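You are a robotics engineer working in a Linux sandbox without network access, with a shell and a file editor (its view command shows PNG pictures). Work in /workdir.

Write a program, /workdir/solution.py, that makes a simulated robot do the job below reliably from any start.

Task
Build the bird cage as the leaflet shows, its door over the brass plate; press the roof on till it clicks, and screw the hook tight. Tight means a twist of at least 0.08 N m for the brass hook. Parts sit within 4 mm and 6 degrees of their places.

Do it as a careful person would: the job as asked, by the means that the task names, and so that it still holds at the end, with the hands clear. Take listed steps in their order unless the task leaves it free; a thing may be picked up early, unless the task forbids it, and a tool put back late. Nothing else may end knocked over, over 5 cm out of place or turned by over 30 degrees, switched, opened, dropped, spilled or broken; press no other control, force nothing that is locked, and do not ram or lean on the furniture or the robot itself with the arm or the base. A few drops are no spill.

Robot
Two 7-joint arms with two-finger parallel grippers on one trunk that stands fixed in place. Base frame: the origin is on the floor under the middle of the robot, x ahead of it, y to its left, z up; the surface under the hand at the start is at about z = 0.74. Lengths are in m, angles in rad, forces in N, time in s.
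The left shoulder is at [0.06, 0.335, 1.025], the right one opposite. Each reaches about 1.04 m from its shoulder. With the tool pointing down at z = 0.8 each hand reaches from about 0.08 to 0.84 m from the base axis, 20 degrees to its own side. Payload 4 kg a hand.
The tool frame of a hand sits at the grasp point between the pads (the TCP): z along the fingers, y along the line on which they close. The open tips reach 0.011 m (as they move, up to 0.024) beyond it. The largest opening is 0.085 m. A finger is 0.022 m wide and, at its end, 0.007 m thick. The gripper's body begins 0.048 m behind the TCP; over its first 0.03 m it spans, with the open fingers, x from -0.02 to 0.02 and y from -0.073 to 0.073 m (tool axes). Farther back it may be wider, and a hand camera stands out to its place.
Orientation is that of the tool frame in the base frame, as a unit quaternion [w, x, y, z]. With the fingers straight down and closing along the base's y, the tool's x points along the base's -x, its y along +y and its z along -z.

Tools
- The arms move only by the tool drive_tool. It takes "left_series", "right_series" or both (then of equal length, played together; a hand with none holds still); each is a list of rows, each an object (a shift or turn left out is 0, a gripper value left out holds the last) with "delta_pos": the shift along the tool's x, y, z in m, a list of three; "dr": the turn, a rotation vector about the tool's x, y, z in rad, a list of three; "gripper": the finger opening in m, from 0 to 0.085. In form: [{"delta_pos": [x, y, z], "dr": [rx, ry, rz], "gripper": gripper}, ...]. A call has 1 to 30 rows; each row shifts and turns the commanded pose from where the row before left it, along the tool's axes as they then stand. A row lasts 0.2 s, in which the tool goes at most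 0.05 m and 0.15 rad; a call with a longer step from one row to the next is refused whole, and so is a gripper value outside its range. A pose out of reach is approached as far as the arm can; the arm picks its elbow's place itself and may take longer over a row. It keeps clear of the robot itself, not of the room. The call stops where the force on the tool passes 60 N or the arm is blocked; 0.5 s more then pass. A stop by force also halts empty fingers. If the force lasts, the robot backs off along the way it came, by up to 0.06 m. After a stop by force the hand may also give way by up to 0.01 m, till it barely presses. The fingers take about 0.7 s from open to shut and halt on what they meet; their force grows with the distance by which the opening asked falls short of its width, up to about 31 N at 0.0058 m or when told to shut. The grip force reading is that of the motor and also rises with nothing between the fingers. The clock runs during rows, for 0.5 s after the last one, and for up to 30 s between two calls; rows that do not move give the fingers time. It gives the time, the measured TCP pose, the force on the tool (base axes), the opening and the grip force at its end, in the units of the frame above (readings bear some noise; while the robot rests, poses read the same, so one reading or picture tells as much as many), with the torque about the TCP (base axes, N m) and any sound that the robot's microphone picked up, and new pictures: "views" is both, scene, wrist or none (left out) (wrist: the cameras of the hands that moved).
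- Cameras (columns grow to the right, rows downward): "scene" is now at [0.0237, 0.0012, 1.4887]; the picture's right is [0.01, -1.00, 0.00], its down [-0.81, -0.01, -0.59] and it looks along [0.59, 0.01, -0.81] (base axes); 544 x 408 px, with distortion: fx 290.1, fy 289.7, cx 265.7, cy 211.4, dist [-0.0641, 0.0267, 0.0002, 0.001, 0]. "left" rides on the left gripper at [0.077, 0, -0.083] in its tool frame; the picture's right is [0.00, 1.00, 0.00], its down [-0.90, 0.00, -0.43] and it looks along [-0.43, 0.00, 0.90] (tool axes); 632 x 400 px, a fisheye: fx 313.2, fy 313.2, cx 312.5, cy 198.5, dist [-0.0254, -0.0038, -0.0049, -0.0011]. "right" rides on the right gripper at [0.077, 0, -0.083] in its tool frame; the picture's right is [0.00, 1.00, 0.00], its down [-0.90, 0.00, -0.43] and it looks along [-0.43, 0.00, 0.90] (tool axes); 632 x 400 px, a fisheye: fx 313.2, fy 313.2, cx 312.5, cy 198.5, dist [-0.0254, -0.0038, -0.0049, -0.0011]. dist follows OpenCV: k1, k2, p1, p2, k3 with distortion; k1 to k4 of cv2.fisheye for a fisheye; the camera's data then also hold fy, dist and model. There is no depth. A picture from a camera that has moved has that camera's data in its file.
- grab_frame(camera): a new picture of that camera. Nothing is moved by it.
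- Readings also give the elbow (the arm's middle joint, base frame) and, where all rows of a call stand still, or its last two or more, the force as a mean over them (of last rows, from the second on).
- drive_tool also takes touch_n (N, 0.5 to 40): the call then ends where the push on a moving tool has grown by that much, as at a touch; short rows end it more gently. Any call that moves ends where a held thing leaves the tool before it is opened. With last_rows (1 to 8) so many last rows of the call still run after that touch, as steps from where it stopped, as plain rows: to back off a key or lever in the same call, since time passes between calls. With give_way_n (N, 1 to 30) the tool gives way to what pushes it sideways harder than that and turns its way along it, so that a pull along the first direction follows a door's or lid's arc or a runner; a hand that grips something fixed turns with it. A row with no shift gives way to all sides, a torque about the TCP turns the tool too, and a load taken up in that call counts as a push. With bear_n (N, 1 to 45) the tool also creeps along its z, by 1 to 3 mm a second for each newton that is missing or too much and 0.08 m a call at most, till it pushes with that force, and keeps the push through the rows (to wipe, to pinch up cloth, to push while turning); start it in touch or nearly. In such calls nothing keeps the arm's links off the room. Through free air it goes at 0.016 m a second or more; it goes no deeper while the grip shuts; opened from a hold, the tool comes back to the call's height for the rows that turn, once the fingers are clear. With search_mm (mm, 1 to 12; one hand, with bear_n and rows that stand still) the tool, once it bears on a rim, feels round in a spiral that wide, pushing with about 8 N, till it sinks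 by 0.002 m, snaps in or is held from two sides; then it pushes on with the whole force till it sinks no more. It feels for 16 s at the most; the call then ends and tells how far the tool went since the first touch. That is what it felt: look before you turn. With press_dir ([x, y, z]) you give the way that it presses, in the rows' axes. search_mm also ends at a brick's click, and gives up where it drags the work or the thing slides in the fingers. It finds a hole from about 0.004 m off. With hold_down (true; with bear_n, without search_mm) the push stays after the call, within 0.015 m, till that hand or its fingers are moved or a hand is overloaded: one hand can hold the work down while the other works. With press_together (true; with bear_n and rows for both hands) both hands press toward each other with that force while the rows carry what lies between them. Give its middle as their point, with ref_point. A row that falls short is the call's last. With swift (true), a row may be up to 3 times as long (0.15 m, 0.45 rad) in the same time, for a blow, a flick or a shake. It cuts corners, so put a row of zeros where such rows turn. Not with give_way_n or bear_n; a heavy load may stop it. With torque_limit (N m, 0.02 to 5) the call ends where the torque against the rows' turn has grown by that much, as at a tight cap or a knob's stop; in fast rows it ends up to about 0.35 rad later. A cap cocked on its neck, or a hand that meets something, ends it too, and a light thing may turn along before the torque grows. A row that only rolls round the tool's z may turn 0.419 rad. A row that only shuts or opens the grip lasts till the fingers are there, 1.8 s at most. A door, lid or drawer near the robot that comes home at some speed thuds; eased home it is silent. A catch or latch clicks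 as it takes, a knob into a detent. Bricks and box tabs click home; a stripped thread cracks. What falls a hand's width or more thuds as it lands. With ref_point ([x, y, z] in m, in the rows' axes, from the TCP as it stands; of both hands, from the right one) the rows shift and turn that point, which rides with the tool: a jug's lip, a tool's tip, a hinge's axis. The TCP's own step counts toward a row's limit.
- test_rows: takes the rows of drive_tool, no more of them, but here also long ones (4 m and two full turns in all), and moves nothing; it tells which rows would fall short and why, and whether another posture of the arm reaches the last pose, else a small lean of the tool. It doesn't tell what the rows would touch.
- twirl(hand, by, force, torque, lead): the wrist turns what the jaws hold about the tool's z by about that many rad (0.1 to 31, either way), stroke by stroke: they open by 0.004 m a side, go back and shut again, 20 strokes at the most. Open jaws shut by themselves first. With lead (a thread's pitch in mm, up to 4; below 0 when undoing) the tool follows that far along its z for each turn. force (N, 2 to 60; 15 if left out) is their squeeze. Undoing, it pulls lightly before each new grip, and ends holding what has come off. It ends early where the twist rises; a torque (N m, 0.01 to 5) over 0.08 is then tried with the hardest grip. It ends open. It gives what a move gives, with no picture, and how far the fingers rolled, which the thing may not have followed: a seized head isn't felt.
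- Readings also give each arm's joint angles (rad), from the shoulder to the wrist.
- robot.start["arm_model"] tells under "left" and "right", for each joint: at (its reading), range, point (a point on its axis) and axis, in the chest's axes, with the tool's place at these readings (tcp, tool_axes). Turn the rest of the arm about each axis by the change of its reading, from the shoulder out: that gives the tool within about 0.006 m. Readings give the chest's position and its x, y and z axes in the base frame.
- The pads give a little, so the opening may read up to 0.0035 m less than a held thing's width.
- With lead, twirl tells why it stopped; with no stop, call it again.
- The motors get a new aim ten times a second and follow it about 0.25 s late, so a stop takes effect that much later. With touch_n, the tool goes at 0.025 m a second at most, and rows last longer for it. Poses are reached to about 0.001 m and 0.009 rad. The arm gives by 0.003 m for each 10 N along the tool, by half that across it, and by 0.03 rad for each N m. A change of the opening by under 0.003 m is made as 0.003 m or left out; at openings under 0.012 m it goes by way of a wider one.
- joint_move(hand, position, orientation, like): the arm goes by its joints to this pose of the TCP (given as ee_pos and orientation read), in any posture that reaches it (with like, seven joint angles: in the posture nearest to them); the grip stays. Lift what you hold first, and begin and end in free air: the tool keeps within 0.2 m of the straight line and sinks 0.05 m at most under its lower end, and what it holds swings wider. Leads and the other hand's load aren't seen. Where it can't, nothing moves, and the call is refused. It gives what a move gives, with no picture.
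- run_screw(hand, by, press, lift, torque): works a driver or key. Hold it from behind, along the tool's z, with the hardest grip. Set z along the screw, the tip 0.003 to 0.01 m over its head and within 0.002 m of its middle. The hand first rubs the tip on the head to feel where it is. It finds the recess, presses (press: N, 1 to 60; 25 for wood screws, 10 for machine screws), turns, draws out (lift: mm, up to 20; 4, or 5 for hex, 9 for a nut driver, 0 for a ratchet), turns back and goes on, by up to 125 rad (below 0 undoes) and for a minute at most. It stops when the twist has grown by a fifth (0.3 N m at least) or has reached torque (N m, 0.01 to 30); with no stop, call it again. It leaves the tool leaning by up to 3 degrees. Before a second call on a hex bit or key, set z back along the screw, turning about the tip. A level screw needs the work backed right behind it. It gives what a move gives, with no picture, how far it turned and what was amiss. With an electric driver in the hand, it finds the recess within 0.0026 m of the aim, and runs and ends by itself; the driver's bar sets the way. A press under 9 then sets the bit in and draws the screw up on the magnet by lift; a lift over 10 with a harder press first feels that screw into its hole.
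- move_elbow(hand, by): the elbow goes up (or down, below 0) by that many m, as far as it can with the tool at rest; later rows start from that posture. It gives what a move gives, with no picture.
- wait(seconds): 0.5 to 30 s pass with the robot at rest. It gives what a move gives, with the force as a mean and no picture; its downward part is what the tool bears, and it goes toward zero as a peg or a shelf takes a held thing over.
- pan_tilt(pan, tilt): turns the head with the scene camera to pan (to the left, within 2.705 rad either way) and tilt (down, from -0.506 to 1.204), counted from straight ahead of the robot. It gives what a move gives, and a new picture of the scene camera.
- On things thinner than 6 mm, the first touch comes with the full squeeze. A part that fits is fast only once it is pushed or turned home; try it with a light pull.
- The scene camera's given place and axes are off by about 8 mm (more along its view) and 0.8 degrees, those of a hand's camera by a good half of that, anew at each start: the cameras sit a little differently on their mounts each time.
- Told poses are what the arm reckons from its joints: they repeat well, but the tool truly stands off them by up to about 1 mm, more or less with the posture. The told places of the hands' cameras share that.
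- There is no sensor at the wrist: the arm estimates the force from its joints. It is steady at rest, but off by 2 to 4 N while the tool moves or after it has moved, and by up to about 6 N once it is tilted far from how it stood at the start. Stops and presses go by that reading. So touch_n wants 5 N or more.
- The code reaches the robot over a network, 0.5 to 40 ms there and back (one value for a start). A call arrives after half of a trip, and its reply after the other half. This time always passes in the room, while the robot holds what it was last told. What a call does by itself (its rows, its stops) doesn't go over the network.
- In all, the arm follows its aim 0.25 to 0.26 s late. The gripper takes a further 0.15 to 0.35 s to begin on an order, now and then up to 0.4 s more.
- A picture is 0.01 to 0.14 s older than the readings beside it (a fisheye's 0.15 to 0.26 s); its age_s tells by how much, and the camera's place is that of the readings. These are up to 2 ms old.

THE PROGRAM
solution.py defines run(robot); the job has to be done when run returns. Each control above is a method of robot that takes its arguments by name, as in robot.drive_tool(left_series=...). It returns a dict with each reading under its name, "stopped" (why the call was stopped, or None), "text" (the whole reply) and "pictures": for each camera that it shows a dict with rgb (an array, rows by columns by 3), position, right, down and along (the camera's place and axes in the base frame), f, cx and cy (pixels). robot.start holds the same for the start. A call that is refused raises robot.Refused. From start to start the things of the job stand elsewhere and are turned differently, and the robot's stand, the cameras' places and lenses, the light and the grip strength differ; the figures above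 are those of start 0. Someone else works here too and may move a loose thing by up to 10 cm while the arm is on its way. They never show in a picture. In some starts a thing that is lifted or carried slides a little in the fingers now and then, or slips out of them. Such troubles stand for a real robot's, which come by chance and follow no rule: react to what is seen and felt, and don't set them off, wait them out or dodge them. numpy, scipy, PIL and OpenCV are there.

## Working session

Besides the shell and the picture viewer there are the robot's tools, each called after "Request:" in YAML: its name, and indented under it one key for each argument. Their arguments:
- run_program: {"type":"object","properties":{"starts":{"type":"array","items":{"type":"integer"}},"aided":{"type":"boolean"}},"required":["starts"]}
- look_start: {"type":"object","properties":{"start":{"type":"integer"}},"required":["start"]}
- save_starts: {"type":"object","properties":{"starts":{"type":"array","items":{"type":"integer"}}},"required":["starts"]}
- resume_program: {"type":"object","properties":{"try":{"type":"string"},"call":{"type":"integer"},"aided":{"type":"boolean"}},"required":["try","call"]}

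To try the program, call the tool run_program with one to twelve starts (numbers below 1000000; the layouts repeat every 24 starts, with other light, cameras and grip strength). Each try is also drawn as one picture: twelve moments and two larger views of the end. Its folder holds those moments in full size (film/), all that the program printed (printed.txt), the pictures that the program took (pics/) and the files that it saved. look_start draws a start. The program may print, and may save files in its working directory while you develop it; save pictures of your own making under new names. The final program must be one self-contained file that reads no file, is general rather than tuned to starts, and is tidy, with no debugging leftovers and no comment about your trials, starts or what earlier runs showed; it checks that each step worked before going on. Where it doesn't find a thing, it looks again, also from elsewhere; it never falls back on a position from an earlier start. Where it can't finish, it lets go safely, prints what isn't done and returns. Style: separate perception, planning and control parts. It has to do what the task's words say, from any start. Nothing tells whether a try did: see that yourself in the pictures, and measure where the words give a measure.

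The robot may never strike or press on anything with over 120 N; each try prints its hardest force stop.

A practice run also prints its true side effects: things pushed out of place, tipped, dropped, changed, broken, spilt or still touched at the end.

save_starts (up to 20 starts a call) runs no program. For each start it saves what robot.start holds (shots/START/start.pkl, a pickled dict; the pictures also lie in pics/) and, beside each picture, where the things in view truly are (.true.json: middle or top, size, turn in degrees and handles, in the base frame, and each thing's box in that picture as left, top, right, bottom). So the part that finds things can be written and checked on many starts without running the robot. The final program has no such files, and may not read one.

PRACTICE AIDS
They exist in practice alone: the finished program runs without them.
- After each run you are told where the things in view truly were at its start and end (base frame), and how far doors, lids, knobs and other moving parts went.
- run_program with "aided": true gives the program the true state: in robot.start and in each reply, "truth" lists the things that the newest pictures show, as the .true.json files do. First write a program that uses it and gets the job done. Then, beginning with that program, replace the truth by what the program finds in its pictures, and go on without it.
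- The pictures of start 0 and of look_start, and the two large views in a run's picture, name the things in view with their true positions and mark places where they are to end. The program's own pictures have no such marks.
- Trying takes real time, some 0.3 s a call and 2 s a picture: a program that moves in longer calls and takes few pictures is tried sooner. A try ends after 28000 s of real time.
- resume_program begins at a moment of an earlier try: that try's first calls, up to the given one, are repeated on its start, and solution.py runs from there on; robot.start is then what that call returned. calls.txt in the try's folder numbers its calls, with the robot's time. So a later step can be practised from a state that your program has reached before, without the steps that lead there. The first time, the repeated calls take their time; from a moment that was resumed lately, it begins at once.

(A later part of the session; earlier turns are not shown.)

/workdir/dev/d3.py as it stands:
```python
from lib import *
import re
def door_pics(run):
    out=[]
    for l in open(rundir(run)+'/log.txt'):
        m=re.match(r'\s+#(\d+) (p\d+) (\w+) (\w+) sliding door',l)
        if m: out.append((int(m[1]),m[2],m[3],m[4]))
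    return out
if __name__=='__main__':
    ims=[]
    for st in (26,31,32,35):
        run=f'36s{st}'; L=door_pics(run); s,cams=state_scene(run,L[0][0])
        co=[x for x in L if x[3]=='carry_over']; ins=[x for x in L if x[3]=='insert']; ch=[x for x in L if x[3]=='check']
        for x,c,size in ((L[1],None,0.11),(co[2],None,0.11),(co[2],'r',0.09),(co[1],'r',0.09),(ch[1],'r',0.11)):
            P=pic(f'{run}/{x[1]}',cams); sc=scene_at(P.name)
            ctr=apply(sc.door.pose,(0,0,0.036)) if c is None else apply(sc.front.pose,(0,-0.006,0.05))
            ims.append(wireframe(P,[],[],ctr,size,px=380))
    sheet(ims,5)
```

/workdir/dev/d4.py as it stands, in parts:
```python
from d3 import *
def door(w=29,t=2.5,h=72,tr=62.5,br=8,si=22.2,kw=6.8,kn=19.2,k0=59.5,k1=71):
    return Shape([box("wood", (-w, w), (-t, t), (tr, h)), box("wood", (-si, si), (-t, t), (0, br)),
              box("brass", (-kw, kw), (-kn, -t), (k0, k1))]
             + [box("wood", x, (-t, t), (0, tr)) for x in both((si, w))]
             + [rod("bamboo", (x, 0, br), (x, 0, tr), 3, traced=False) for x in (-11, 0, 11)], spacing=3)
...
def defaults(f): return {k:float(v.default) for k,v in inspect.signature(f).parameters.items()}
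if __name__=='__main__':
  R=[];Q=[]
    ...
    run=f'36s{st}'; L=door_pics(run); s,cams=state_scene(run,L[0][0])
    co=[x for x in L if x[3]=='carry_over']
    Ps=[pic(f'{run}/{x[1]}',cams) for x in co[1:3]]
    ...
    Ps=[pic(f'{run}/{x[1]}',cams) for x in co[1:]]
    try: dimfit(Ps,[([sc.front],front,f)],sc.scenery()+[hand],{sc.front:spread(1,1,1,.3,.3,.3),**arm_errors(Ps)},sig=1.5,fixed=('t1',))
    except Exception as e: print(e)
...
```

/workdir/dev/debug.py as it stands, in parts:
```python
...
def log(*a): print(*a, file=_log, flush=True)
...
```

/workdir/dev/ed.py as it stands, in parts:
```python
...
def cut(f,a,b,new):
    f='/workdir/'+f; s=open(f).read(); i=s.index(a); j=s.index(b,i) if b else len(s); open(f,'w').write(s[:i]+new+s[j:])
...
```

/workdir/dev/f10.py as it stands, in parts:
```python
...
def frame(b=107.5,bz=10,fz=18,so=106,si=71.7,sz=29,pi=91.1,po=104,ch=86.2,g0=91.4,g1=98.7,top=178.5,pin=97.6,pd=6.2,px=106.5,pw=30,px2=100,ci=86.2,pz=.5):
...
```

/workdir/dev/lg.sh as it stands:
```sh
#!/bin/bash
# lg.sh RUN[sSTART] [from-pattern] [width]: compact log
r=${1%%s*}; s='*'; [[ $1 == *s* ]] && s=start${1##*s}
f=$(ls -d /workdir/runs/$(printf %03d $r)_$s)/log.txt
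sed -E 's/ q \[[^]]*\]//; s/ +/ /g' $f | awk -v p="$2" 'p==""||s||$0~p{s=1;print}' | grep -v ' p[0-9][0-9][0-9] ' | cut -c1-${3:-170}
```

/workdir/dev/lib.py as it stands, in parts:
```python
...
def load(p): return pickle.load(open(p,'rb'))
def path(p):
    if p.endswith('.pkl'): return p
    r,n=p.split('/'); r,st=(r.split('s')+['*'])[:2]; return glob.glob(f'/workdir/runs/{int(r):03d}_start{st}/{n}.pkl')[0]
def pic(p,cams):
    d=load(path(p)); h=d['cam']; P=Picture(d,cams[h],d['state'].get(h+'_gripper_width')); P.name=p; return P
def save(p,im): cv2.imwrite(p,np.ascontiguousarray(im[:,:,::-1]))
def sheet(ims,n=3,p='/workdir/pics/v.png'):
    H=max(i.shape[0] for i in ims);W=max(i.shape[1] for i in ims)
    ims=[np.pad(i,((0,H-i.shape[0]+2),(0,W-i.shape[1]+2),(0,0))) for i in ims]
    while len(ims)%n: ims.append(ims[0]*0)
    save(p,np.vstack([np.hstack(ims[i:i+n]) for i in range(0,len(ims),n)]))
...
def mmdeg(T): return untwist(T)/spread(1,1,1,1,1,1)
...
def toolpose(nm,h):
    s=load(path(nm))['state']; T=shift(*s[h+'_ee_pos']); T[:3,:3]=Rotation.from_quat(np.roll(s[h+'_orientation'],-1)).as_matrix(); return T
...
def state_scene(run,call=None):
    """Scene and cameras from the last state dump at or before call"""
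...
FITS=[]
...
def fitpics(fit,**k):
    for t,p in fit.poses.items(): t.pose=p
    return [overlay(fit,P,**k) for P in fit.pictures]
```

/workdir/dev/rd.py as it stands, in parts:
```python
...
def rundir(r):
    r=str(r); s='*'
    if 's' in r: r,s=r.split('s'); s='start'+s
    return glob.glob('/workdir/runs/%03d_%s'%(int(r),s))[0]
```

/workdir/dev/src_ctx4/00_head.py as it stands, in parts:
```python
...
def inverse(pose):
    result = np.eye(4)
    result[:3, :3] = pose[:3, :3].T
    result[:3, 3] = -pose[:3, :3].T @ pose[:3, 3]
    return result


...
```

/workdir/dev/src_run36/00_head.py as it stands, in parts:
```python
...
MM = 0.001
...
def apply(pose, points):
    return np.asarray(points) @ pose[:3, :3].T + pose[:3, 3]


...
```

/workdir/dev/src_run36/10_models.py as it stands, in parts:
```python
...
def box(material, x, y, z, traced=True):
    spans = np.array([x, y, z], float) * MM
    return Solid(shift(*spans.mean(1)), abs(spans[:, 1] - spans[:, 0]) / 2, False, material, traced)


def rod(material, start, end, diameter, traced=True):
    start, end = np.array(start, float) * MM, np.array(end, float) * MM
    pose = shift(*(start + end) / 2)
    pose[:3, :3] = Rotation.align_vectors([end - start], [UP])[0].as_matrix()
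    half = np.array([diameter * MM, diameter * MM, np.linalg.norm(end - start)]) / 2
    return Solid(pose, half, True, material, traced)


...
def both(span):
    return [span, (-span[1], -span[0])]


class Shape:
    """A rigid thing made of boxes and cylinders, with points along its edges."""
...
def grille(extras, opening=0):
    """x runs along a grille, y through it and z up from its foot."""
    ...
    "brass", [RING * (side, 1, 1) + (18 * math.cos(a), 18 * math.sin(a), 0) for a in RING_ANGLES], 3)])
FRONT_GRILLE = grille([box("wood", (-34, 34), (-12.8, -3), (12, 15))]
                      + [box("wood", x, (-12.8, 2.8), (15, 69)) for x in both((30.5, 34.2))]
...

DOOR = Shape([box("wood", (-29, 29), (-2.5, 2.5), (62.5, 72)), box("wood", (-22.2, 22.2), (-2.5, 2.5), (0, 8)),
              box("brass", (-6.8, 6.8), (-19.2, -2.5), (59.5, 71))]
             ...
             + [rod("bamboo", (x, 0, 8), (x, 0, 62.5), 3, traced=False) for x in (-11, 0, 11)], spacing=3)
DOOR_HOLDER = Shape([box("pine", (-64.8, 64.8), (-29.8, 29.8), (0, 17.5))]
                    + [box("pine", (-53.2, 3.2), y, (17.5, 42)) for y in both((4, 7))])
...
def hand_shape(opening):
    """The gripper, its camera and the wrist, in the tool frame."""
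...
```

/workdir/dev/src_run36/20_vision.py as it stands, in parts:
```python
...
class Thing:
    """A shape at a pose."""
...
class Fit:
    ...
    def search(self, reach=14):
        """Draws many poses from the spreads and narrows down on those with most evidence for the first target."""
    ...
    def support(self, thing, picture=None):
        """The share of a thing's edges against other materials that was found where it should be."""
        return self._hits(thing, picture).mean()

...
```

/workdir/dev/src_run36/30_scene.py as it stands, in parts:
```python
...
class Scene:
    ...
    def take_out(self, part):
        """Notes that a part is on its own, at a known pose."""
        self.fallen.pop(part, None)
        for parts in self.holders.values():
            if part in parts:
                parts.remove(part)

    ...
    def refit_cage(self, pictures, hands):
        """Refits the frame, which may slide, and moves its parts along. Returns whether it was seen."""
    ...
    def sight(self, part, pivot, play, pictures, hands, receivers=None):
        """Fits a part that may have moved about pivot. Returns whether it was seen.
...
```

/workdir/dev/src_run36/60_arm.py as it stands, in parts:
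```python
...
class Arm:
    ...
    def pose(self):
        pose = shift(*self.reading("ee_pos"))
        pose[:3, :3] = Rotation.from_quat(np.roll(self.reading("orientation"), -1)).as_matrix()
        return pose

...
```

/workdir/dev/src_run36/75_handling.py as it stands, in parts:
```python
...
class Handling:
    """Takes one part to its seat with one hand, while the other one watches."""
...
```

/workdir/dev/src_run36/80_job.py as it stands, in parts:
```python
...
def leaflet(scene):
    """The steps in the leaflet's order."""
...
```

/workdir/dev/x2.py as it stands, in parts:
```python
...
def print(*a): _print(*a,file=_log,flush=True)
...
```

```bash
cd /workdir/dev; sed -i 's/def door(w=29,t=2.5,h=72,tr=62.5,br=8,si=22.2,kw=6.8,kn=19.2,k0=59.5,k1=71)/def door(w=28.9,t=2.3,h=72,tr=62,br=11,si=22.3,kw=6.4,kn=19,k0=60.3,k1=71)/; s/sig=1.5,fixed=(.h.,))/sig=1.5,fixed=())/' d4.py; sed -i 's/^    try: dimfit(Ps,\[(\[sc.front\]/    try: 0 and dimfit(Ps,[([sc.front]/' d4.py; OMP_NUM_THREADS=1 python3 d4.py 2>&1 | sed 's/np.float64//g'; cat sup.py; python3 sup.py 36
```

```text
w=29.3(0.3) t=1.2(0.2) h=73.3(0.5) tr=62.0(1.5) br=12.3(0.4) si=23.3(0.6) kw=6.3(0.3) kn=18.6(0.9) k0=60.7(0.7) k1=72.4(0.6)  rms 0.5
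w=28.7(0.3) t=2.4(0.1) h=70.3(0.5) tr=60.9(0.6) br=12.3(0.4) si=22.2(0.3) kw=6.9(0.6) kn=19.7(0.7) k0=61.1(0.7) k1=71.5(0.5)  rms 0.28
w=28.8(0.1) t=2.3(0.1) h=71.9(0.5) tr=61.2(0.7) br=13.0(0.5) si=22.2(0.3) kw=6.0(0.2) kn=19.0(1.2) k0=60.3(0.8) k1=71.0(0.8)  rms 0.22
w=28.9(0.2) t=2.2(0.1) h=71.7(0.4) tr=62.0(1.5) br=11.5(0.3) si=22.4(0.3) kw=6.4(0.3) kn=19.4(0.6) k0=60.4(0.7) k1=70.7(0.4)  rms 0.28
w=28.8(0.2) t=2.1(0.1) h=70.6(0.4) tr=63.1(0.7) br=12.0(0.4) si=22.3(0.3) kw=5.7(0.2) kn=19.4(0.7) k0=61.1(0.6) k1=71.8(0.5)  rms 0.29
w=29.3(0.2) t=2.2(0.1) h=72.2(0.5) tr=62.1(0.6) br=11.4(0.5) si=22.7(0.4) kw=6.6(0.5) kn=18.8(1.2) k0=60.7(0.8) k1=70.9(0.7)  rms 0.23
w=28.9(0.1) t=2.1(0.1) h=71.7(0.5) tr=62.0(0.7) br=10.8(0.6) si=21.9(0.2) kw=6.0(0.4) kn=19.9(0.7) k0=62.0(0.6) k1=72.5(0.5)  rms 0.27
w=29.2(0.2) t=2.3(0.1) h=71.7(0.5) tr=61.9(0.7) br=11.3(0.5) si=22.4(0.4) kw=6.4(0.5) kn=19.5(0.5) k0=60.3(0.6) k1=70.8(0.5)  rms 0.23
w=28.8(0.2) t=2.3(0.1) h=71.8(0.5) tr=61.8(0.6) br=11.1(0.4) si=22.4(0.4) kw=6.2(0.3) kn=18.9(1.2) k0=60.6(0.9) k1=70.8(0.7)  rms 0.27
w=28.7(0.2) t=2.2(0.1) h=70.3(0.4) tr=61.0(0.6) br=10.1(0.4) si=22.0(0.4) kw=6.2(0.2) kn=19.2(0.5) k0=60.6(0.6) k1=70.9(0.4)  rms 0.27
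w=29.2(0.1) t=2.3(0.1) h=71.7(0.4) tr=62.0(0.6) br=11.4(0.3) si=22.4(0.2) kw=6.1(0.2) kn=19.3(1.0) k0=60.5(0.9) k1=70.7(0.8)  rms 0.29
w=28.5(0.2) t=2.2(0.1) h=70.7(0.6) tr=62.0(1.5) br=11.4(0.5) si=22.2(0.4) kw=5.7(0.2) kn=19.5(1.1) k0=60.3(1.0) k1=70.4(0.9)  rms 0.3
{'w': (28.8), 't': (2.2), 'h': (71.7), 'tr': (62.0), 'br': (11.4), 'si': (22.3), 'kw': (6.2), 'kn': (19.4), 'k0': (60.6), 'k1': (70.9)}
{'sw': (34.0), 'lo': (12.8), 'li': (9.8), 's0': (12.0), 's1': (15.0), 'ri': (30.5), 'ro': (34.2), 'rb': (2.8), 'rt': (69.0), 'lx': (25.3), 'm0': (78.0), 'm1': (84.5), 't0': (136.0), 't1': (148.0)}
import sys,re,glob,collections,numpy as np
for d in sorted(glob.glob('/workdir/runs/%03d_*'%int(sys.argv[1])),key=lambda s:int(s.split('start')[1])):
    S=collections.defaultdict(list); phase=''
    for l in open(d+'/log.txt'):
        if l.startswith('=='): phase=l.split()[1]
        m=re.match(r'\s+FIT ([a-z ]+):([\d./]+)',l)
        if m and phase: S[m[1].replace('first ','').replace('second ',''),{'run':'g','drag':'g','lift':'l','check':'c'}.get(phase,'i')].append([float(x) for x in m[2].split('/')])
    out=collections.defaultdict(str)
    for (n,p),v in S.items():
        k=max(map(len,v)); a=np.array([x for x in v if len(x)==k])
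        out[n]+=' %s %s(%02.0f)'%(p,'/'.join('%02.0f'%(100*x) for x in np.median(a,0)),100*a.max(1).min())
    print(d.split('/')[-1],' | '.join(n.split()[0][:5]+n.split()[-1][:1]+v for n,v in out.items() if len(sys.argv)<3 or re.search(sys.argv[2],n)))
036_start24 floorp g 62(35) i 80/35(79) c 69/66(69) | cagef i 70/82/75(77) c 76/82(79) g 66(62) | grillr g 88(68) | frontg g 84(62) i 77/88/75(85) c 91/84(91) | sideg g 83(48) i 82/81/79(82) c 92/66(91) | backg g 84(66) i 64/72/70(72) c 50/68(59) | seedc g 78(25) i 90/54(88) c 91/76(89) | perchh g 88(74) | perchp g 70(61) i 81/72(73) c 88/77(88) | doorh g 84(68) | slidid g 63(51) i 61/47(36) c 30/36(26) | hookh g 71(67) i 76/52(76) c 58/84(84) | roofr g 72(72) i 62/76(76) c 71/84(84)
036_start25 floorp g 62(29) i 76/26(69) c 86/64(86) | cagef i 69/87/76(81) c 70/77(72) g 74(66) | grillr g 84(64) | frontg g 82(62) i 77/88/72(86) c 89/83(89) | sideg g 83(00) i 73/80/79(79) c 85/73(84) | backg g 83(58) i 55/78/65(72) c 65/63(59) | seedc g 92(89) i 91/50(87) c 92/77(91) | perchh g 92(88) | perchp g 84(82) i 81/79(80) c 77/79(79) | doorh g 80(60) | slidid g 84(78) i 58/70(41) c 50/54(43) | hookh g 78(69) i 72/53(32) c 37/46(00) | roofr g 76(69) i 72/73(72) c 79/74(79)
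036_start26 floorp g 83(75) i 72/47(63) c 77/63(77) | cagef i 58/87/80(80) c 73/79(58) | grillr g 85(59) | frontg g 80(65) i 81/88/82(86) c 87/88(88) | sideg g 80(73) i 82/91/83(89) c 88/77(85) | backg g 84(77) i 61/77/74(77) c 75/72(75) | seedc g 90(89) i 90/28(86) c 94/75(93) | perchh g 86(74) | perchp g 64(55) i 77/77(77) c 79/81(81) | doorh g 88(73) | slidid g 87(85) i 76/72(70) c 47/45(35) | hookh g 84(76) i 80/55(79) c 77/65(77) | roofr g 76(75) i 77/70(74) c 81/69(81)
036_start27 floorp g 42(24) i 68/35(62) c 53/46(50) | cagef i 70/74/73(73) c 61/69(67) g 61(54) | grillr g 84(68) | frontg g 74(61) i 80/80/77(78) c 87/73(87) | sideg g 66(21) i 84/84/81(80) c 91/58(90) | backg g 73(43) i 66/68/70(64) c 58/55(48) | seedc g 46(00) i 82/54(79) c 92/70(91) | perchh g 84(66) | perchp g 76(41) i 77/70(73) c 74/72(74) | doorh g 74(52) | slidid g 40(11) i 51/38(36) c 40/27(28) | hookh g 64(61)
036_start28 floorp g 74(70) i 58/33(50) c 82/76(82) | cagef i 60/88/81(85) c 70/76(60) | grillr g 78(63) | frontg g 71(57) i 74/90/74(86) c 76/89(89) | sideg g 82(69) i 77/82/90(83) c 76/78(76) | backg g 72(59) i 50/78/83(78) c 62/83(83) | seedc g 92(89) i 92/46(90) c 90/68(88) | perchh g 87(66) | perchp g 55(42) i 77/79(77) c 78/83(83) | doorh g 86(70) | slidid g 84(83) i 63/62(42) c 45/26(27) | hookh g 75(69) i 82/43(54) c 56/40(00) | roofr g 80(76) i 76/55(76) c 81/62(81)
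036_start29 floorp g 75(72) i 76/30(53) c 48/44(43) | cagef i 75/75/68(75) c 79/80(80) | grillr g 90(66) | frontg g 84(61) i 66/81/58(79) c 85/67(85) | sideg g 87(82) i 80/74/83(80) c 79/62(53) | backg g 87(77) i 54/73/74(72) c 59/68(57) | seedc g 89(86) i 82/56(77) c 88/82(88) | perchh g 94(93) | perchp g 90(88) i 86/72(82) c 83/53(83) | doorh g 72(50) | slidid g 74(64) i 36/59(38) c 42/48(38) | hookh g 64(45) i 70/46(35) c 34/49(00) | roofr g 74(70) i 55/75(62) c 56/75(75)
036_start30 floorp g 75(67) i 81/43(70) c 73/55(71) | cagef i 73/87/78(85) c 77/80(70) | grillr g 86(69) | frontg g 84(67) i 80/90/76(85) c 92/87(92) | sideg g 86(64) i 74/87/85(87) c 77/74(77) | backg g 86(73) i 52/76/76(76) c 79/77(79) | seedc g 90(89) i 92/55(87) c 90/76(88) | perchh g 91(82) | perchp g 74(71) i 83/86(84) c 81/85(85) | doorh g 86(70) | slidid g 85(80) i 59/63(43) c 62/31(22) | hookh g 76(71) i 73/55(52) c 69/76(76) | roofr g 73(71) i 74/77(71) c 82/78(82)
036_start31 floorp g 86(86) i 67/53(59) c 80/57(80) | cagef i 71/84/88(84) c 76/80(78) | grillr g 85(71) | frontg g 83(68) i 86/87/75(87) c 88/84(88) | sideg g 88(82) i 78/80/83(79) c 72/74(76) | backg g 87(85) i 62/74/73(73) c 72/75(75) | seedc g 90(89) i 90/55(86) c 93/66(93) | perchh g 89(81) | perchp g 72(64) i 85/80(84) c 86/79(86) | doorh g 84(68) | slidid g 86(86) i 72/76(68) c 34/44(26) | hookh g 78(73) i 78/65(76) c 40/64(00) | roofr g 76(74) i 68/73(72) c 73/77(77)
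036_start32 floorp g 89(85) i 71/30(58) c 78/70(78) | cagef i 66/86/78(81) c 75/80(75) | grillr g 87(69) | frontg g 86(73) i 78/86/75(85) c 91/87(91) | sideg g 86(83) i 79/82/83(82) c 91/77(90) | backg g 85(78) i 62/78/76(77) c 78/75(78) | seedc g 91(89) i 86/52(82) c 93/76(93) | perchh g 88(80) | perchp g 75(69) i 86/78(86) c 82/77(82) | doorh g 84(72) | slidid g 82(74) i 69/70(64) c 56/52(26) | hookh g 78(72) i 82/60(79) c 67/75(75) | roofr g 78(75) i 70/72(69) c 77/78(78)
036_start33 floorp g 76(75) i 80/45(78) c 80/78(80) | cagef i 80/88/84(85) c 72/86(73) | grillr g 86(70) | frontg g 86(79) i 84/88/76(85) c 82/89(89) | sideg g 89(81) i 80/82/84(82) c 92/74(91) | backg g 85(75) i 45/81/78(80) c 62/75(75) | seedc g 92(89) i 90/59(88) c 90/61(88) | perchh g 88(85) | perchp g 78(74) i 87/81(81) c 80/86(86) | doorh g 86(77) | slidid g 88(88) i 52/64(58) c 46/55(33) | hookh g 82(76) i 79/61(76) c 65/54(00) | roofr g 78(74) i 76/73(72) c 81/78(81)
036_start34 floorp g 80(74) i 78/03(77) c 85/76(85) | cagef i 82/90/78(87) c 86/83(71) | grillr g 90(63) | frontg g 90(78) i 76/90/83(88) c 90/87(90) | sideg g 89(86) i 84/88/88(89) c 91/78(90) | backg g 57(53) i 67/80/78(79) c 73/83(83) | seedc g 92(89) i 91/58(89) c 92/71(92) | perchh g 91(79) | perchp g 76(64) i 87/77(86) c 84/79(84) | doorh g 86(77) | slidid g 81(78) i 62/74(57) c 40/55(32) | hookh g 78(70) i 79/62(79) c 68/76(76) | roofr g 79(77) i 80/75(77) c 83/81(83)
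036_start35 floorp g 83(83) i 51/32(46) c 74/70(74) | cagef i 65/79/72(79) c 69/75(65) | grillr g 80(64) | frontg g 80(69) i 81/79/71(81) c 89/78(89) | sideg g 79(62) i 66/76/82(73) c 45/68(53) | backg g 82(73) i 55/69/66(68) c 55/68(66) | seedc g 90(85) i 84/44(79) c 88/78(82) | perchh g 89(73) | perchp g 66(59) i 80/71(80) c 79/56(79) | doorh g 76(59) | slidid g 70(67) i 60/63(41) c 32/26(24) | hookh g 72(62) i 66/57(23) c 46/36(00) | roofr g 75(68) i 58/61(58) c 69/71(71)
```

```bash
cd /workdir; cat dev/ed.py; cat > dev/replay.py <<'E'
"""replay.py RUN STARTS PART-REGEX: replays the in-hand sightings"""
from lib import *
import re
def sightings(run):
    """lists of (part, against, [picture names]) for each Handling.run"""
    out=[];cur=None;pics=[]
    for l in open(rundir(run)+'/log.txt'):
        m=re.match(r'== (\w+) ([a-z ]+?) (left|right) cost',l)
        if m: cur=dict(part=m[2],side=m[3],seq=[],call=None); out.append(cur); pics=[]
        m=re.match(r'\s+#(\d+) (p\d+) (\w+) (\w+) ',l)
        if m and cur:
            cur['call']=cur['call'] or int(m[1])
            if m[4] in('carry_over','insert'): pics.append(m[2])
            if m[4]=='check': cur.setdefault('check',[]).append(m[2])
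        if cur and l.strip().startswith('HOLD'): cur['seq'].append((pics,l.strip())); pics=[]
        if cur and l.strip().startswith(('LOWERED','CHECK')): cur['seq'].append((None,l.strip()))
    return [c for c in out if c['seq']]
def replay(run,c,verbose=True):
    s,cams=state_scene(run,c['call']); by={t.name:t for t in s.things}; part=by[c['part']]; s.take_out(part)
    step=[x for x in leaflet(s) if x.part is part][0]; hold=None; res=[]; memo={}
    for names,line in c['seq']:
        if names is None:
            if verbose: print('      ',line)
            continue
        Ps=[pic(f'{run}/{n}',cams) for n in names]; d=load(path(Ps[0].name))
        for t in s.things: t.pose=d['things'][t.name]
        tool=toolpose(Ps[0].name,c['side'])
        if hold is None: hold=hold0=inverse(tool)@part.pose; anchors={t:inverse(s.frame.pose)@t.pose for t in step.receivers}
        part.pose=tool@hold; hand=[Thing('hand',hand_shape(round(d['state'][c['side']+'_gripper_width'],3)),tool)]
        against=len(Ps)>1; n0=len(FITS)
        if against: s.refit_cage(Ps,hand)
        for t,p in anchors.items(): t.pose=s.frame.pose@p
        ok=SIGHT(s,step,part,tool,Ps,hand,against,memo)
        hold=inverse(tool)@part.pose; sup=[f for f in FITS[n0:] if isinstance(f.targets[0],Group)]
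        foot=apply(inverse(hold0)@hold,(0,0,part.shape.low[2]))-(0,0,part.shape.low[2])
        six=mmdeg(inverse(hold0)@hold); res.append(np.r_[foot/MM,six[3:]])
        if verbose: print('  ',names[0],ok,'foot',(foot/MM).round(1),'rot',six[3:].round(1),' '.join('/'.join('%.2f'%f.support(f.targets[0],P) for P in Ps) for f in sup))
        del FITS[:]
    return np.array(res)
def SIGHT(s,step,part,tool,Ps,hand,against,memo):
    return s.sight(part,tool,step.slip,Ps,hand,step.receivers if against else None)
if __name__=='__main__':
    if len(sys.argv)>4: exec(open(sys.argv[4]).read())
    for st in sys.argv[2].split(','):
        run=f'{sys.argv[1]}s{st}'
        for c in sightings(run):
            if re.search(sys.argv[3],c['part']): print(run,c['part'],c['side']); replay(run,c)
E
python3 - <<'E'
exec(open('dev/ed.py').read())
cut(M,'DOOR = Shape(','DOOR_HOLDER =','''DOOR = Shape([box("wood", (-28.9, 28.9), (-2.3, 2.3), (62, 71.8)), box("wood", (-22.3, 22.3), (-2.3, 2.3), (0, 11.5)),
              box("brass", (-6.3, 6.3), (-19.4, -2.3), (60.5, 70.9))]
             + [box("wood", x, (-2.3, 2.3), (0, 62)) for x in both((22.3, 28.9))]
             + [rod("bamboo", (x, 0, 11.5), (x, 0, 62), 3, traced=False) for x in (-11, 0, 11)], spacing=3)
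''')
cut(M,'FRONT_GRILLE = grille(','SHELF =','''FRONT_GRILLE = grille([box("wood", (-34, 34), (-12.9, -3), (12, 14.6))]
                      + [box("wood", x, (-12.9, 2.6), (14.6, 70.5)) for x in both((30.3, 34))]
                      + [box("wood", x, (-12.9, -10), (14.6, 70.5)) for x in both((25.1, 30.3))], opening=28)

''')
E
sed -n '/^FRONT_GRILLE/,/^SHELF/p;/^DOOR = /,/^DOOR_H/p' src/10_models.py; cd dev; (OMP_NUM_THREADS=1 python3 replay.py 36 24,25,28 door > /tmp/a.txt &  OMP_NUM_THREADS=1 python3 replay.py 36 27,29,35 door > /tmp/b.txt; wait); cat /tmp/a.txt /tmp/b.txt
```

```text
def sub(f,old,new,cnt=1):
    f='/workdir/'+f; s=open(f).read(); assert old in s,(f,old); open(f,'w').write(s.replace(old,new) if cnt==0 else s.replace(old,new,cnt))
def cut(f,a,b,new):
    f='/workdir/'+f; s=open(f).read(); i=s.index(a); j=s.index(b,i) if b else len(s); open(f,'w').write(s[:i]+new+s[j:])
M,V,S,R,P,A,J=['src/%s.py'%n for n in('10_models','20_vision','30_scene','40_reach','50_plans','60_arm','70_job')]
C,H,J,Q='src/70_crew.py','src/75_handling.py','src/80_job.py','src/25_search.py'
FRONT_GRILLE = grille([box("wood", (-34, 34), (-12.9, -3), (12, 14.6))]
                      + [box("wood", x, (-12.9, 2.6), (14.6, 70.5)) for x in both((30.3, 34))]
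                      + [box("wood", x, (-12.9, -10), (14.6, 70.5)) for x in both((25.1, 30.3))], opening=28)

SHELF = 18 * MM         # top of each holder's base plate
DOOR = Shape([box("wood", (-28.9, 28.9), (-2.3, 2.3), (62, 71.8)), box("wood", (-22.3, 22.3), (-2.3, 2.3), (0, 11.5)),
              box("brass", (-6.3, 6.3), (-19.4, -2.3), (60.5, 70.9))]
             + [box("wood", x, (-2.3, 2.3), (0, 62)) for x in both((22.3, 28.9))]
             + [rod("bamboo", (x, 0, 11.5), (x, 0, 62), 3, traced=False) for x in (-11, 0, 11)], spacing=3)
DOOR_HOLDER = Shape([box("pine", (-64.8, 64.8), (-29.8, 29.8), (0, 17.5))]
36s24 sliding door right
   p127 True foot [0.6 0.3 0.1] rot [ 1.  -0.4  0.2] 0.52 0.56 0.53 0.25
   p128 True foot [ 0.6 -1.2 -0.9] rot [0.6 0.  0.2] 0.79/0.90
   p130 True foot [ 0.2 -1.9 -1. ] rot [0.4 0.1 0.1] 0.71/0.60
   p132 True foot [ 0.5 -1.8 -1.2] rot [0.1 0.1 0.1] 0.77/0.63
       LOWERED False [-0.32 -0.79 56.35  0.26  0.01  0.15]
   p134 True foot [ 0.6 -1.7 -1.2] rot [ 0.4  0.1 -0.4] 0.75/0.51 0.76/0.57 0.78/0.53 0.75/0.54
       LOWERED False [ 0.03 -1.47 56.33  0.08  0.02  0.01]
   p136 True foot [ 1.1 -1.2 -1. ] rot [ 0.7 -0.  -0.6] 0.77/0.61
       LOWERED False [-0.35 -0.59 55.98  0.19 -0.1  -0.35]
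   p138 True foot [ 0.7 -1.2 -1.1] rot [ 0.9  0.1 -0.7] 0.76/0.45 0.74/0.42 0.74/0.47 0.74/0.44
       LOWERED False [-0.13 -1.26 56.01 -0.08  0.15 -0.11]
   p140 True foot [ 0.7 -1.5 -0.8] rot [ 0.6  0.1 -0.6] 0.77/0.59
       LOWERED False [ 0.38 -1.19 55.95 -0.02  0.15 -0.1 ]
   p142 True foot [ 1.  -0.9 -0.8] rot [ 0.9  0.  -0.7] 0.80/0.44
       LOWERED False [-1.48 -1.99 56.3  -0.03  0.12  0.08]
   p144 True foot [ 1.  -0.8 -1.2] rot [ 1.  -0.  -0.8] 0.77/0.34 0.80/0.36 0.78/0.36 0.44/0.35
   p146 True foot [ 0.8 -0.8 -1. ] rot [ 0.9  0.1 -0.6] 0.74/0.57
   p148 True foot [ 0.7 -1.  -0.8] rot [ 0.9  0.  -0.3] 0.70/0.63
       LOWERED False [-0.57  0.71 55.14  0.1  -0.04  0.1 ]
   p150 True foot [ 1.  -0.8 -0.8] rot [ 1.2 -0.1 -0.4] 0.68/0.68
   p152 True foot [ 0.9 -0.8 -0.8] rot [ 1.3 -0.1 -0.4] 0.80/0.67
       LOWERED True [-0.23  0.03  3.65  0.25  0.02  0.07]
36s24 sliding door right
   p162 True foot [ -0.2   7.7 -11.9] rot [3.5 0.3 0.4] 0.31 0.63 0.75
   p163 True foot [  1.8   4.9 -13.8] rot [ 2.1 -1.   0.4] 0.60/0.80
   p165 True foot [  1.7   4.5 -14.1] rot [ 1.7 -0.7  0.5] 0.82/0.85
   p167 True foot [  1.6   4.8 -14. ] rot [ 1.9 -0.6  0.4] 0.63/0.64 0.65/0.62 0.67/0.60 0.25/0.45
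   p169 True foot [  1.7   4.6 -14.2] rot [ 2.1 -0.6  0.3] 0.73/0.70
       LOWERED True [-0.35  0.47  0.35  0.04  0.07  0.14]
       CHECK sliding door [ 0.09 -2.83 -0.61 -1.14 -0.07  0.33] (0.5180 -0.0300 0.7836 y-87.22 t1.24)
36s25 sliding door right
   p148 True foot [-0.3 -0.6  0.2] rot [ 0.3 -0.   0.3] 0.86
   p149 True foot [ 0.2 -0.9 -0.6] rot [ 0.1 -0.   0. ] 0.76/0.88
   p151 True foot [-0.2 -1.4 -1. ] rot [0.1 0.4 0. ] 0.66/0.68 0.63/0.68 0.61/0.76 0.65/0.73
   p153 True foot [-0.  -1.2 -1.1] rot [-0.2  0.1  0.2] 0.83/0.61
       LOWERED True [-0.22 -0.28  0.1  -0.12 -0.11 -0.17]
       CHECK sliding door [-0.21 -2.92 -0.71 -1.13 -0.04 -1.15] (0.5145 -0.0207 0.7836 y-91.03 t1.21)
36s28 sliding door right
   p130 True foot [-0.8 -0.2  0.8] rot [0.6 0.1 0.1] 0.87
   p131 True foot [-1.   0.4 -0.8] rot [0.5 0.2 0.3] 0.85/0.85
   p133 True foot [-0.8 -0.1 -0.7] rot [ 0.6 -0.1  0.3] 0.76/0.92
   p135 True foot [-0.8 -0.5 -1.3] rot [ 0.5 -0.   0.2] 0.73/0.60
   p137 True foot [-0.9 -1.  -1.3] rot [ 0.2 -0.1 -0.1] 0.81/0.65
       LOWERED True [ 0.2  -0.06  0.07  0.16 -0.11 -0.13]
       CHECK sliding door [ 0.35 -3.35 -1.04 -2.23  0.29 -0.53] (0.5116 -0.0215 0.7834 y-90.66 t2.41)
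36s27 sliding door right
   p132 True foot [-0.   0.2 -0.4] rot [1.3 0.3 0. ] 0.73
   p133 True foot [ 0.3 -0.1 -1. ] rot [ 1.1  0.1 -0.1] 0.75/0.89
   p135 True foot [ 0.8 -0.3 -0.9] rot [ 1.2  0.  -0.1] 0.77/0.92
   p137 True foot [ 0.2 -0.2 -1.2] rot [ 1.2  0.3 -0. ] 0.51/0.50 0.51/0.52 0.49/0.53 0.25/0.52
   p139 True foot [ 0.3 -0.5 -0.9] rot [ 1.4  0.2 -0.1] 0.63/0.47 0.68/0.47 0.74/0.46 0.66/0.46
   p141 True foot [ 0.6 -0.5 -1.3] rot [ 1.2  0.1 -0.3] 0.75/0.52 0.77/0.51 0.78/0.47 0.75/0.49
       LOWERED False [-0.29  0.18 54.49  0.14  0.28 -0.19]
   p143 True foot [ 0.3 -0.3 -1. ] rot [ 1.4  0.4 -0.4] 0.75/0.54
       LOWERED False [-0.18 -1.68 56.55  0.1  -0.18 -0.23]
   p145 True foot [ 0.3 -0.2 -1. ] rot [ 1.2  0.3 -0.4] 0.75/0.60
       LOWERED False [-0.16 -1.67 56.11 -0.19 -0.27 -0.21]
   p147 True foot [ 0.4 -0.7 -0.9] rot [ 1.2  0.3 -0.3] 0.77/0.53
   p149 True foot [ 0.  -0.3 -1. ] rot [ 1.4  0.4 -0.2] 0.73/0.50 0.78/0.51 0.74/0.53 0.25/0.44
   p151 True foot [ 0.1 -0.3 -0.7] rot [ 1.5  0.3 -0.1] 0.52/0.55 0.54/0.57 0.53/0.57 0.40/0.55
       LOWERED True [-0.55 -0.44  3.84 -0.    0.11 -0.06]
36s29 sliding door right
   p127 True foot [ 0.3  0.9 -0. ] rot [ 1.2 -0.1 -0.1] 0.76
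   p128 True foot [-0.2  0.1 -0.7] rot [ 1.   0.2 -0.1] 0.78/0.91
   p130 True foot [-0.2  0.2 -1.1] rot [ 1.   0.2 -0.4] 0.38/0.53 0.40/0.50 0.35/0.52 0.37/0.50
   p132 True foot [-0.2  0.1 -1.2] rot [ 1.2  0.1 -0.4] 0.74/0.67
       LOWERED True [-0.39 -0.71  0.48 -0.13  0.18 -0.04]
       CHECK sliding door [ 0.12 -0.12  0.07  0.95 -0.28 -0.66] (0.5142 -0.0203 0.7842 y-90.89 t0.98)
36s35 sliding door right
   p121 True foot [ 0.   0.  -0.5] rot [-0.7 -0.1  0.3] 0.71
   p122 True foot [ 0.5 -0.7 -0.4] rot [-0.   0.1  0.4] 0.82/0.87
   p124 True foot [ 0.5 -0.4 -0.5] rot [0.1 0.3 0.6] 0.69/0.84
   p126 True foot [ 0.7 -0.6 -1.1] rot [-0.3  0.2  0.6] 0.69/0.82
   p128 True foot [ 0.9 -1.  -0.9] rot [-0.2  0.1  0.6] 0.85/0.63
       LOWERED True [-0.08  0.25  0.53  0.13  0.02  0.02]
       CHECK sliding door [ 0.18 -2.7  -0.45 -0.84 -0.14 -0.14] (0.5127 -0.0215 0.7839 y-89.88 t0.97)
```

```bash
cd /workdir/dev; cat > d5.py <<'E'
"""d5.py PART idx run... : overlays of a replayed sighting"""
from replay import *
ims=[]
for run in sys.argv[3:]:
    c=[c for c in sightings(run) if re.search(sys.argv[1],c['part'])][0]
    seq=[x for x in c['seq'] if x[0]]; names=seq[int(sys.argv[2])][0]
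    s,cams=state_scene(run,c['call']); by={t.name:t for t in s.things}; part=by[c['part']]; s.take_out(part)
    step=[x for x in leaflet(s) if x.part is part][0]
    Ps=[pic(f'{run}/{n}',cams) for n in names]; d=load(path(Ps[0].name))
    for t in s.things: t.pose=d['things'][t.name]
    tool=toolpose(Ps[0].name,c['side']); hand=[Thing('hand',hand_shape(round(d['state'][c['side']+'_gripper_width'],3)),tool)]
    s.refit_cage(Ps,hand); del FITS[:]; s.sight(part,tool,step.slip,Ps,hand,step.receivers)
    f=FITS[0]; f.found=[x for t,x in zip(f.traces,f.found) if t.thing is f.targets[0]]; f.traces=[t for t in f.traces if t.thing is f.targets[0]]
    ims+=fitpics(f,crop=True,size=620); print(run,[round(f.support(f.targets[0],P),2) for P in Ps])
sheet(ims,3)
E
OMP_NUM_THREADS=1 python3 d5.py pan -1 36s34 36s25 36s28
```

```text
36s34 [np.float64(0.79), np.float64(0.03)]
36s25 [np.float64(0.77), np.float64(0.09)]
36s28 [np.float64(0.56), np.float64(0.11)]
```

View /workdir/pics/v.png

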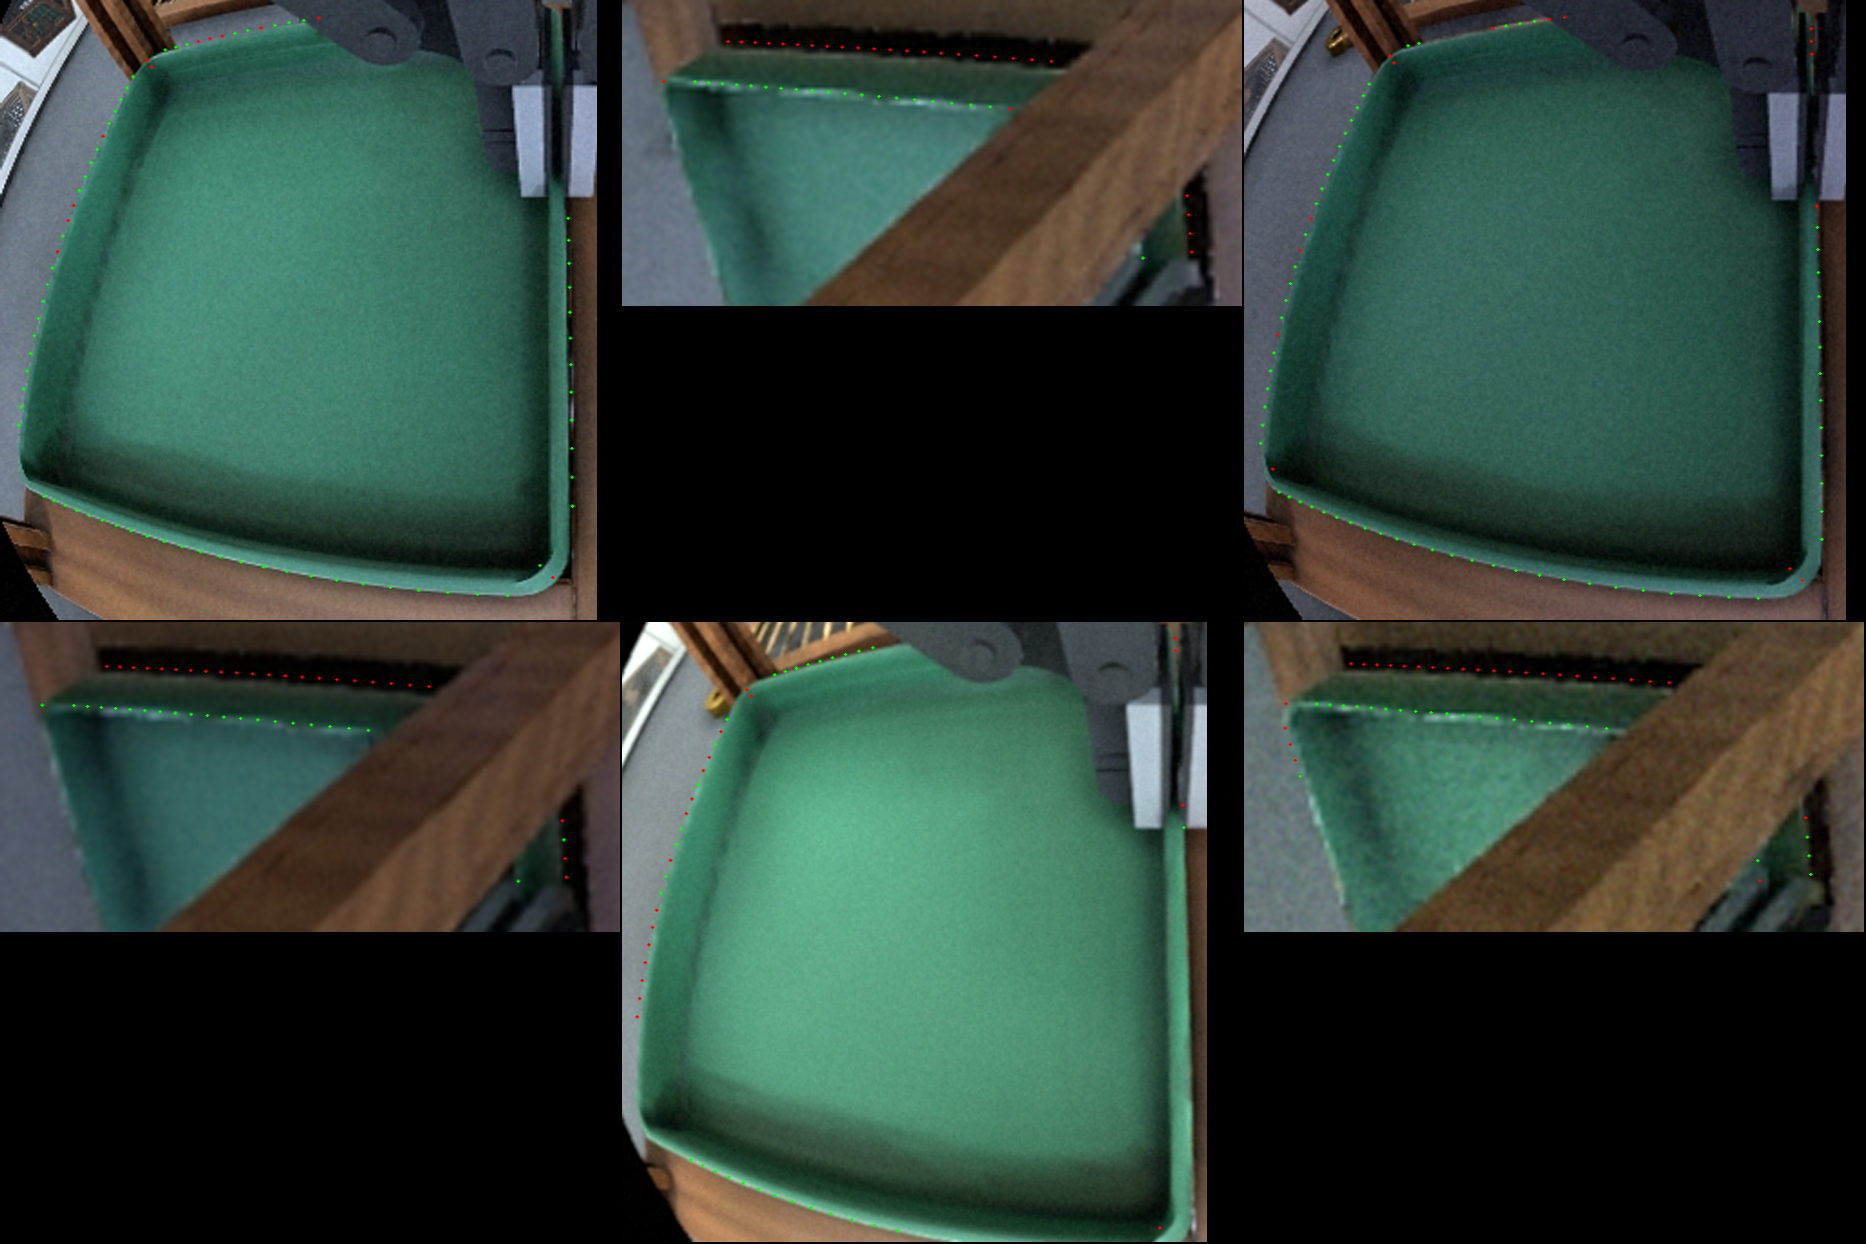

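```bash
cd /workdir/dev; OMP_NUM_THREADS=1 python3 d5.py hook -1 36s35 36s25 36s29; cd ..; for s in 24 25 26 28 29 30 31 32 33 34 35; do echo "--- $s"; dev/lg.sh 36s$s '== carry_over hook' 400 | grep -E "HOLD|LOWERED|CHECK|TROUBLE|FIT hook" | sed -E 's/ cage frame.*//; s/FIT hook://; s/\| hook \[[^]]*\] n [0-9]+//' | tr '\n' ' ' | sed -E 's/ [0-9.]+s /\n/g; s/  +/ /g' | head -24; echo; done | cut -c1-220
```

```text
36s35 [np.float64(0.73), np.float64(0.65)]
36s25 [np.float64(0.74), np.float64(0.52)]
36s29 [np.float64(0.71), np.float64(0.42)]
--- 24
 0.86 HOLD [-0.2 0.1 -0.1 0.1 -1.6 -0. ]
 0.80/0.45 HOLD [-0.8 0.2 -0.2 -0.1 -2. -0. ]
 0.76/0.53 HOLD [-0.6 0. -0.5 -0.3 -1.5 -0.1]
 0.76/0.52 HOLD [-0.7 0.4 -0.7 -0. -0.8 -0.2]
 LOWERED True [-0.72 0.54 1.63 -0.39 -0.53 -0.55] 0.58/0.84 CHECK hook [ 0.58 0.31 1.34 -0.43 0.06 0. ] (0.6209 -0.0246 0.9727 y3.28 t0.55) 
--- 25
 0.87 HOLD [ 0.4 -0.7 -0. 0.1 -0.6 -0.3]
 0.77/0.53 HOLD [ 1. 0.1 -0.4 0.1 -0.4 -1.2]
 0.72/0.53 0.76/0.53 0.72/0.50 0.32/0.05 HOLD [ 1. -0.1 -0.3 0.2 -0.3 -1.4]
 0.72/0.59 HOLD [ 1.1 -0.1 -0.6 0.3 -0.8 -1.8]
 LOWERED True [-0.58 0.35 1.44 -0.01 0.17 0.17] 0.58/0.73 0.55/0.73 0.19/0.19 0.00/0.00 CHECK hook [-0.49 -0.52 1.47 -1.04 -0.55 0. ] (0.6167 -0.0210 0.9733 y-0.23 t1.02) 
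--- 26
 0.90 HOLD [ 0. -0. -0. -0.3 -0.1 -1.1]
 0.80/0.55 HOLD [ 0.8 0.1 -0.5 -0. -0.9 -5.5]
 0.82/0.60 HOLD [ 1. -0.2 -0.3 -0. -1.6 -5.7]
 0.79/0.53 HOLD [ 1. -0.1 -0.5 0. -0.8 -5.6]
 LOWERED True [-1.41 3.19 1.49 -0.65 -0.51 -1.32] 0.77/0.65 CHECK hook [-1.06 -0.23 1.77 -0.55 -0.32 0. ] (0.6139 -0.0187 0.9737 y-0.13 t0.61) 
--- 28
 0.86 HOLD [ 0. -0.6 0.2 0.3 -0.3 -0. ]
 0.76/0.53 HOLD [ 0.7 -0.5 -0.1 0.3 -0.4 -0.8]
 0.86/0.53 HOLD [ 0.4 -0.8 -0. 0.5 -0.6 -0.6]
 0.85/0.37 0.82/0.47 0.83/0.39 0.54/0.09 HOLD [ 0.7 -0.8 -0.4 0.5 -0.2 -0.4]
 LOWERED True [ 0.22 0.14 2.03 0.06 -0.17 -0.01] 0.65/0.65 0.65/0.65 0.47/0.14 0.00/0.00 CHECK hook [-0.14 -0.58 1.53 -0.03 -0.25 0. ] (0.6154 -0.0206 0.9734 y-0.47 t0.15) 
--- 29
 0.86 HOLD [-0. 0.3 1. -0.1 -1.4 -0. ]
 0.65/0.52 0.64/0.53 0.68/0.55 0.41/0.11 HOLD [ 1.5 -0.4 0.4 -0.2 -1.9 1. ]
 0.72/0.52 0.71/0.54 0.72/0.59 0.35/0.04 HOLD [ 2. -0.1 0.1 -0.2 -1.3 0.5]
 0.74/0.38 0.74/0.39 0.72/0.28 0.41/0.24 HOLD [ 1.5 -0.1 0.5 0. -0.9 -0. ]
 LOWERED True [-0.56 1.07 1.14 0.32 -1.09 -0.23] 0.49/0.59 0.59/0.60 0.18/0.39 0.00/0.00 CHECK hook [-0.93 -0.11 1.43 -0.75 -0.39 -0. ] (0.6134 -0.0205 0.9727 y0.57 t0.75) 
--- 30
 0.84 HOLD [ 0.1 0.4 0.3 -0.1 -0.7 -1.3]
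 0.72/0.70 HOLD [ 1.1 0.7 0.2 -0.4 -1.1 -0.3]
 0.74/0.57 HOLD [ 1.2 0.8 -0.1 -0.4 -1. 0. ]
 0.72/0.52 0.74/0.56 0.74/0.54 0.52/0.10 HOLD [ 1. 0.7 -0.1 -0.2 -0.8 0. ]
 LOWERED True [-0.11 0.03 1.97 0.23 -0.22 0.01] 0.69/0.76 CHECK hook [ 0.19 0.18 1.66 -0.84 -0.56 0. ] (0.6151 -0.0206 0.9727 y-0.30 t1.01) 
--- 31
 0.88 HOLD [-0.1 0.2 0.5 -0.2 -1.4 -1.4]
 0.78/0.64 HOLD [ 0.2 0.5 -0.1 -0.1 -0.8 -1.6]
 0.76/0.65 HOLD [ 0.6 0.5 -0.2 -0.1 -0.4 -1.5]
 0.81/0.65 HOLD [ 0.4 0.5 0. 0. -0.4 -1.8]
 LOWERED True [ 0.07 -0.06 1.57 0.1 -0.1 0.24] 0.57/0.68 0.55/0.71 0.24/0.60 0.00/0.00 CHECK hook [-0.73 -0.73 1.45 0.6 -0.61 0.01] (0.6155 -0.0206 0.9721 y-0.24 t0.77) 
--- 32
 0.88 HOLD [-0.2 -0.1 0.7 0.1 -0.9 -0.5]
 0.82/0.60 HOLD [ 0.5 -0.2 0.3 -0. -0.5 0.7]
 0.85/0.60 HOLD [ 0.7 -0.3 0.1 -0.2 -1.2 0.6]
 0.79/0.56 HOLD [ 0.7 -0.3 -0.1 -0.2 -0.8 1.3]
 LOWERED True [-0.82 0.87 1.52 -0.59 -0.72 -1.04] 0.67/0.75 CHECK hook [-0.73 -0.6 1.72 -0.14 -0.42 0. ] (0.6145 -0.0196 0.9731 y-0.04 t0.31) 
--- 33
 0.88 HOLD [ 0.3 0. -0.2 0.1 -0.8 -1.3]
 0.76/0.59 HOLD [ 0. 0.7 -0.5 0.2 -0.7 -2. ]
 0.79/0.61 HOLD [ 0.4 0.6 -0.5 0.2 -1.1 -1.8]
 0.83/0.61 HOLD [ 0.5 -0.1 -0.7 0. -1.1 -0.4]
 LOWERED True [-0.52 0.48 1.5 0.37 -1.06 -0.46] 0.69/0.58 0.65/0.57 0.65/0.51 0.00/0.00 CHECK hook [ 0.53 -1.18 0.8 -0.7 0.16 -0. ] (0.6152 -0.0211 0.9727 y-0.02 t0.64) 
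--- 34
 0.82 HOLD [ 0.1 0.1 -0.3 -0.1 -0.6 -0.2]
 0.79/0.62 HOLD [ 1.4 0.2 -0.9 0.1 -0.7 -1. ]
 0.79/0.56 HOLD [ 1.2 0.2 -0.9 0.1 -0.2 -0.4]
 0.84/0.70 HOLD [ 1.8 0.4 -1.1 0.1 -0.1 -1.3]
 LOWERED True [-0.17 0.16 1.4 0.42 -0.82 -0.47] 0.68/0.76 CHECK hook [-0.77 -0.31 1.28 -0.53 -0.01 0. ] (0.6138 -0.0206 0.9733 y-0.40 t0.49) 
--- 35
 0.86 HOLD [-0.3 -0.2 0.7 -0.4 -0.8 -0. ]
 0.68/0.58 0.66/0.58 0.76/0.56 0.40/0.09 HOLD [ 0.3 0.2 0.4 0.1 -1.2 -1.6]
 0.66/0.57 0.67/0.61 0.63/0.57 0.23/0.06 HOLD [ 0.6 0.3 0.3 0.1 -1. -2.1]
 0.72/0.62 HOLD [ 0.7 0.4 -0.1 0.1 -0.2 -1.9]
 LOWERED True [ 1.31 -1.91 1.36 -0.12 -0.84 0.81] 0.56/0.58 0.59/0.56 0.35/0.16 0.00/0.00 CHECK hook [-0.26 -1.15 0.05 -0.26 0.29 0. ] (0.6168 -0.0230 0.9711 y-1.79 t0.52) 
```

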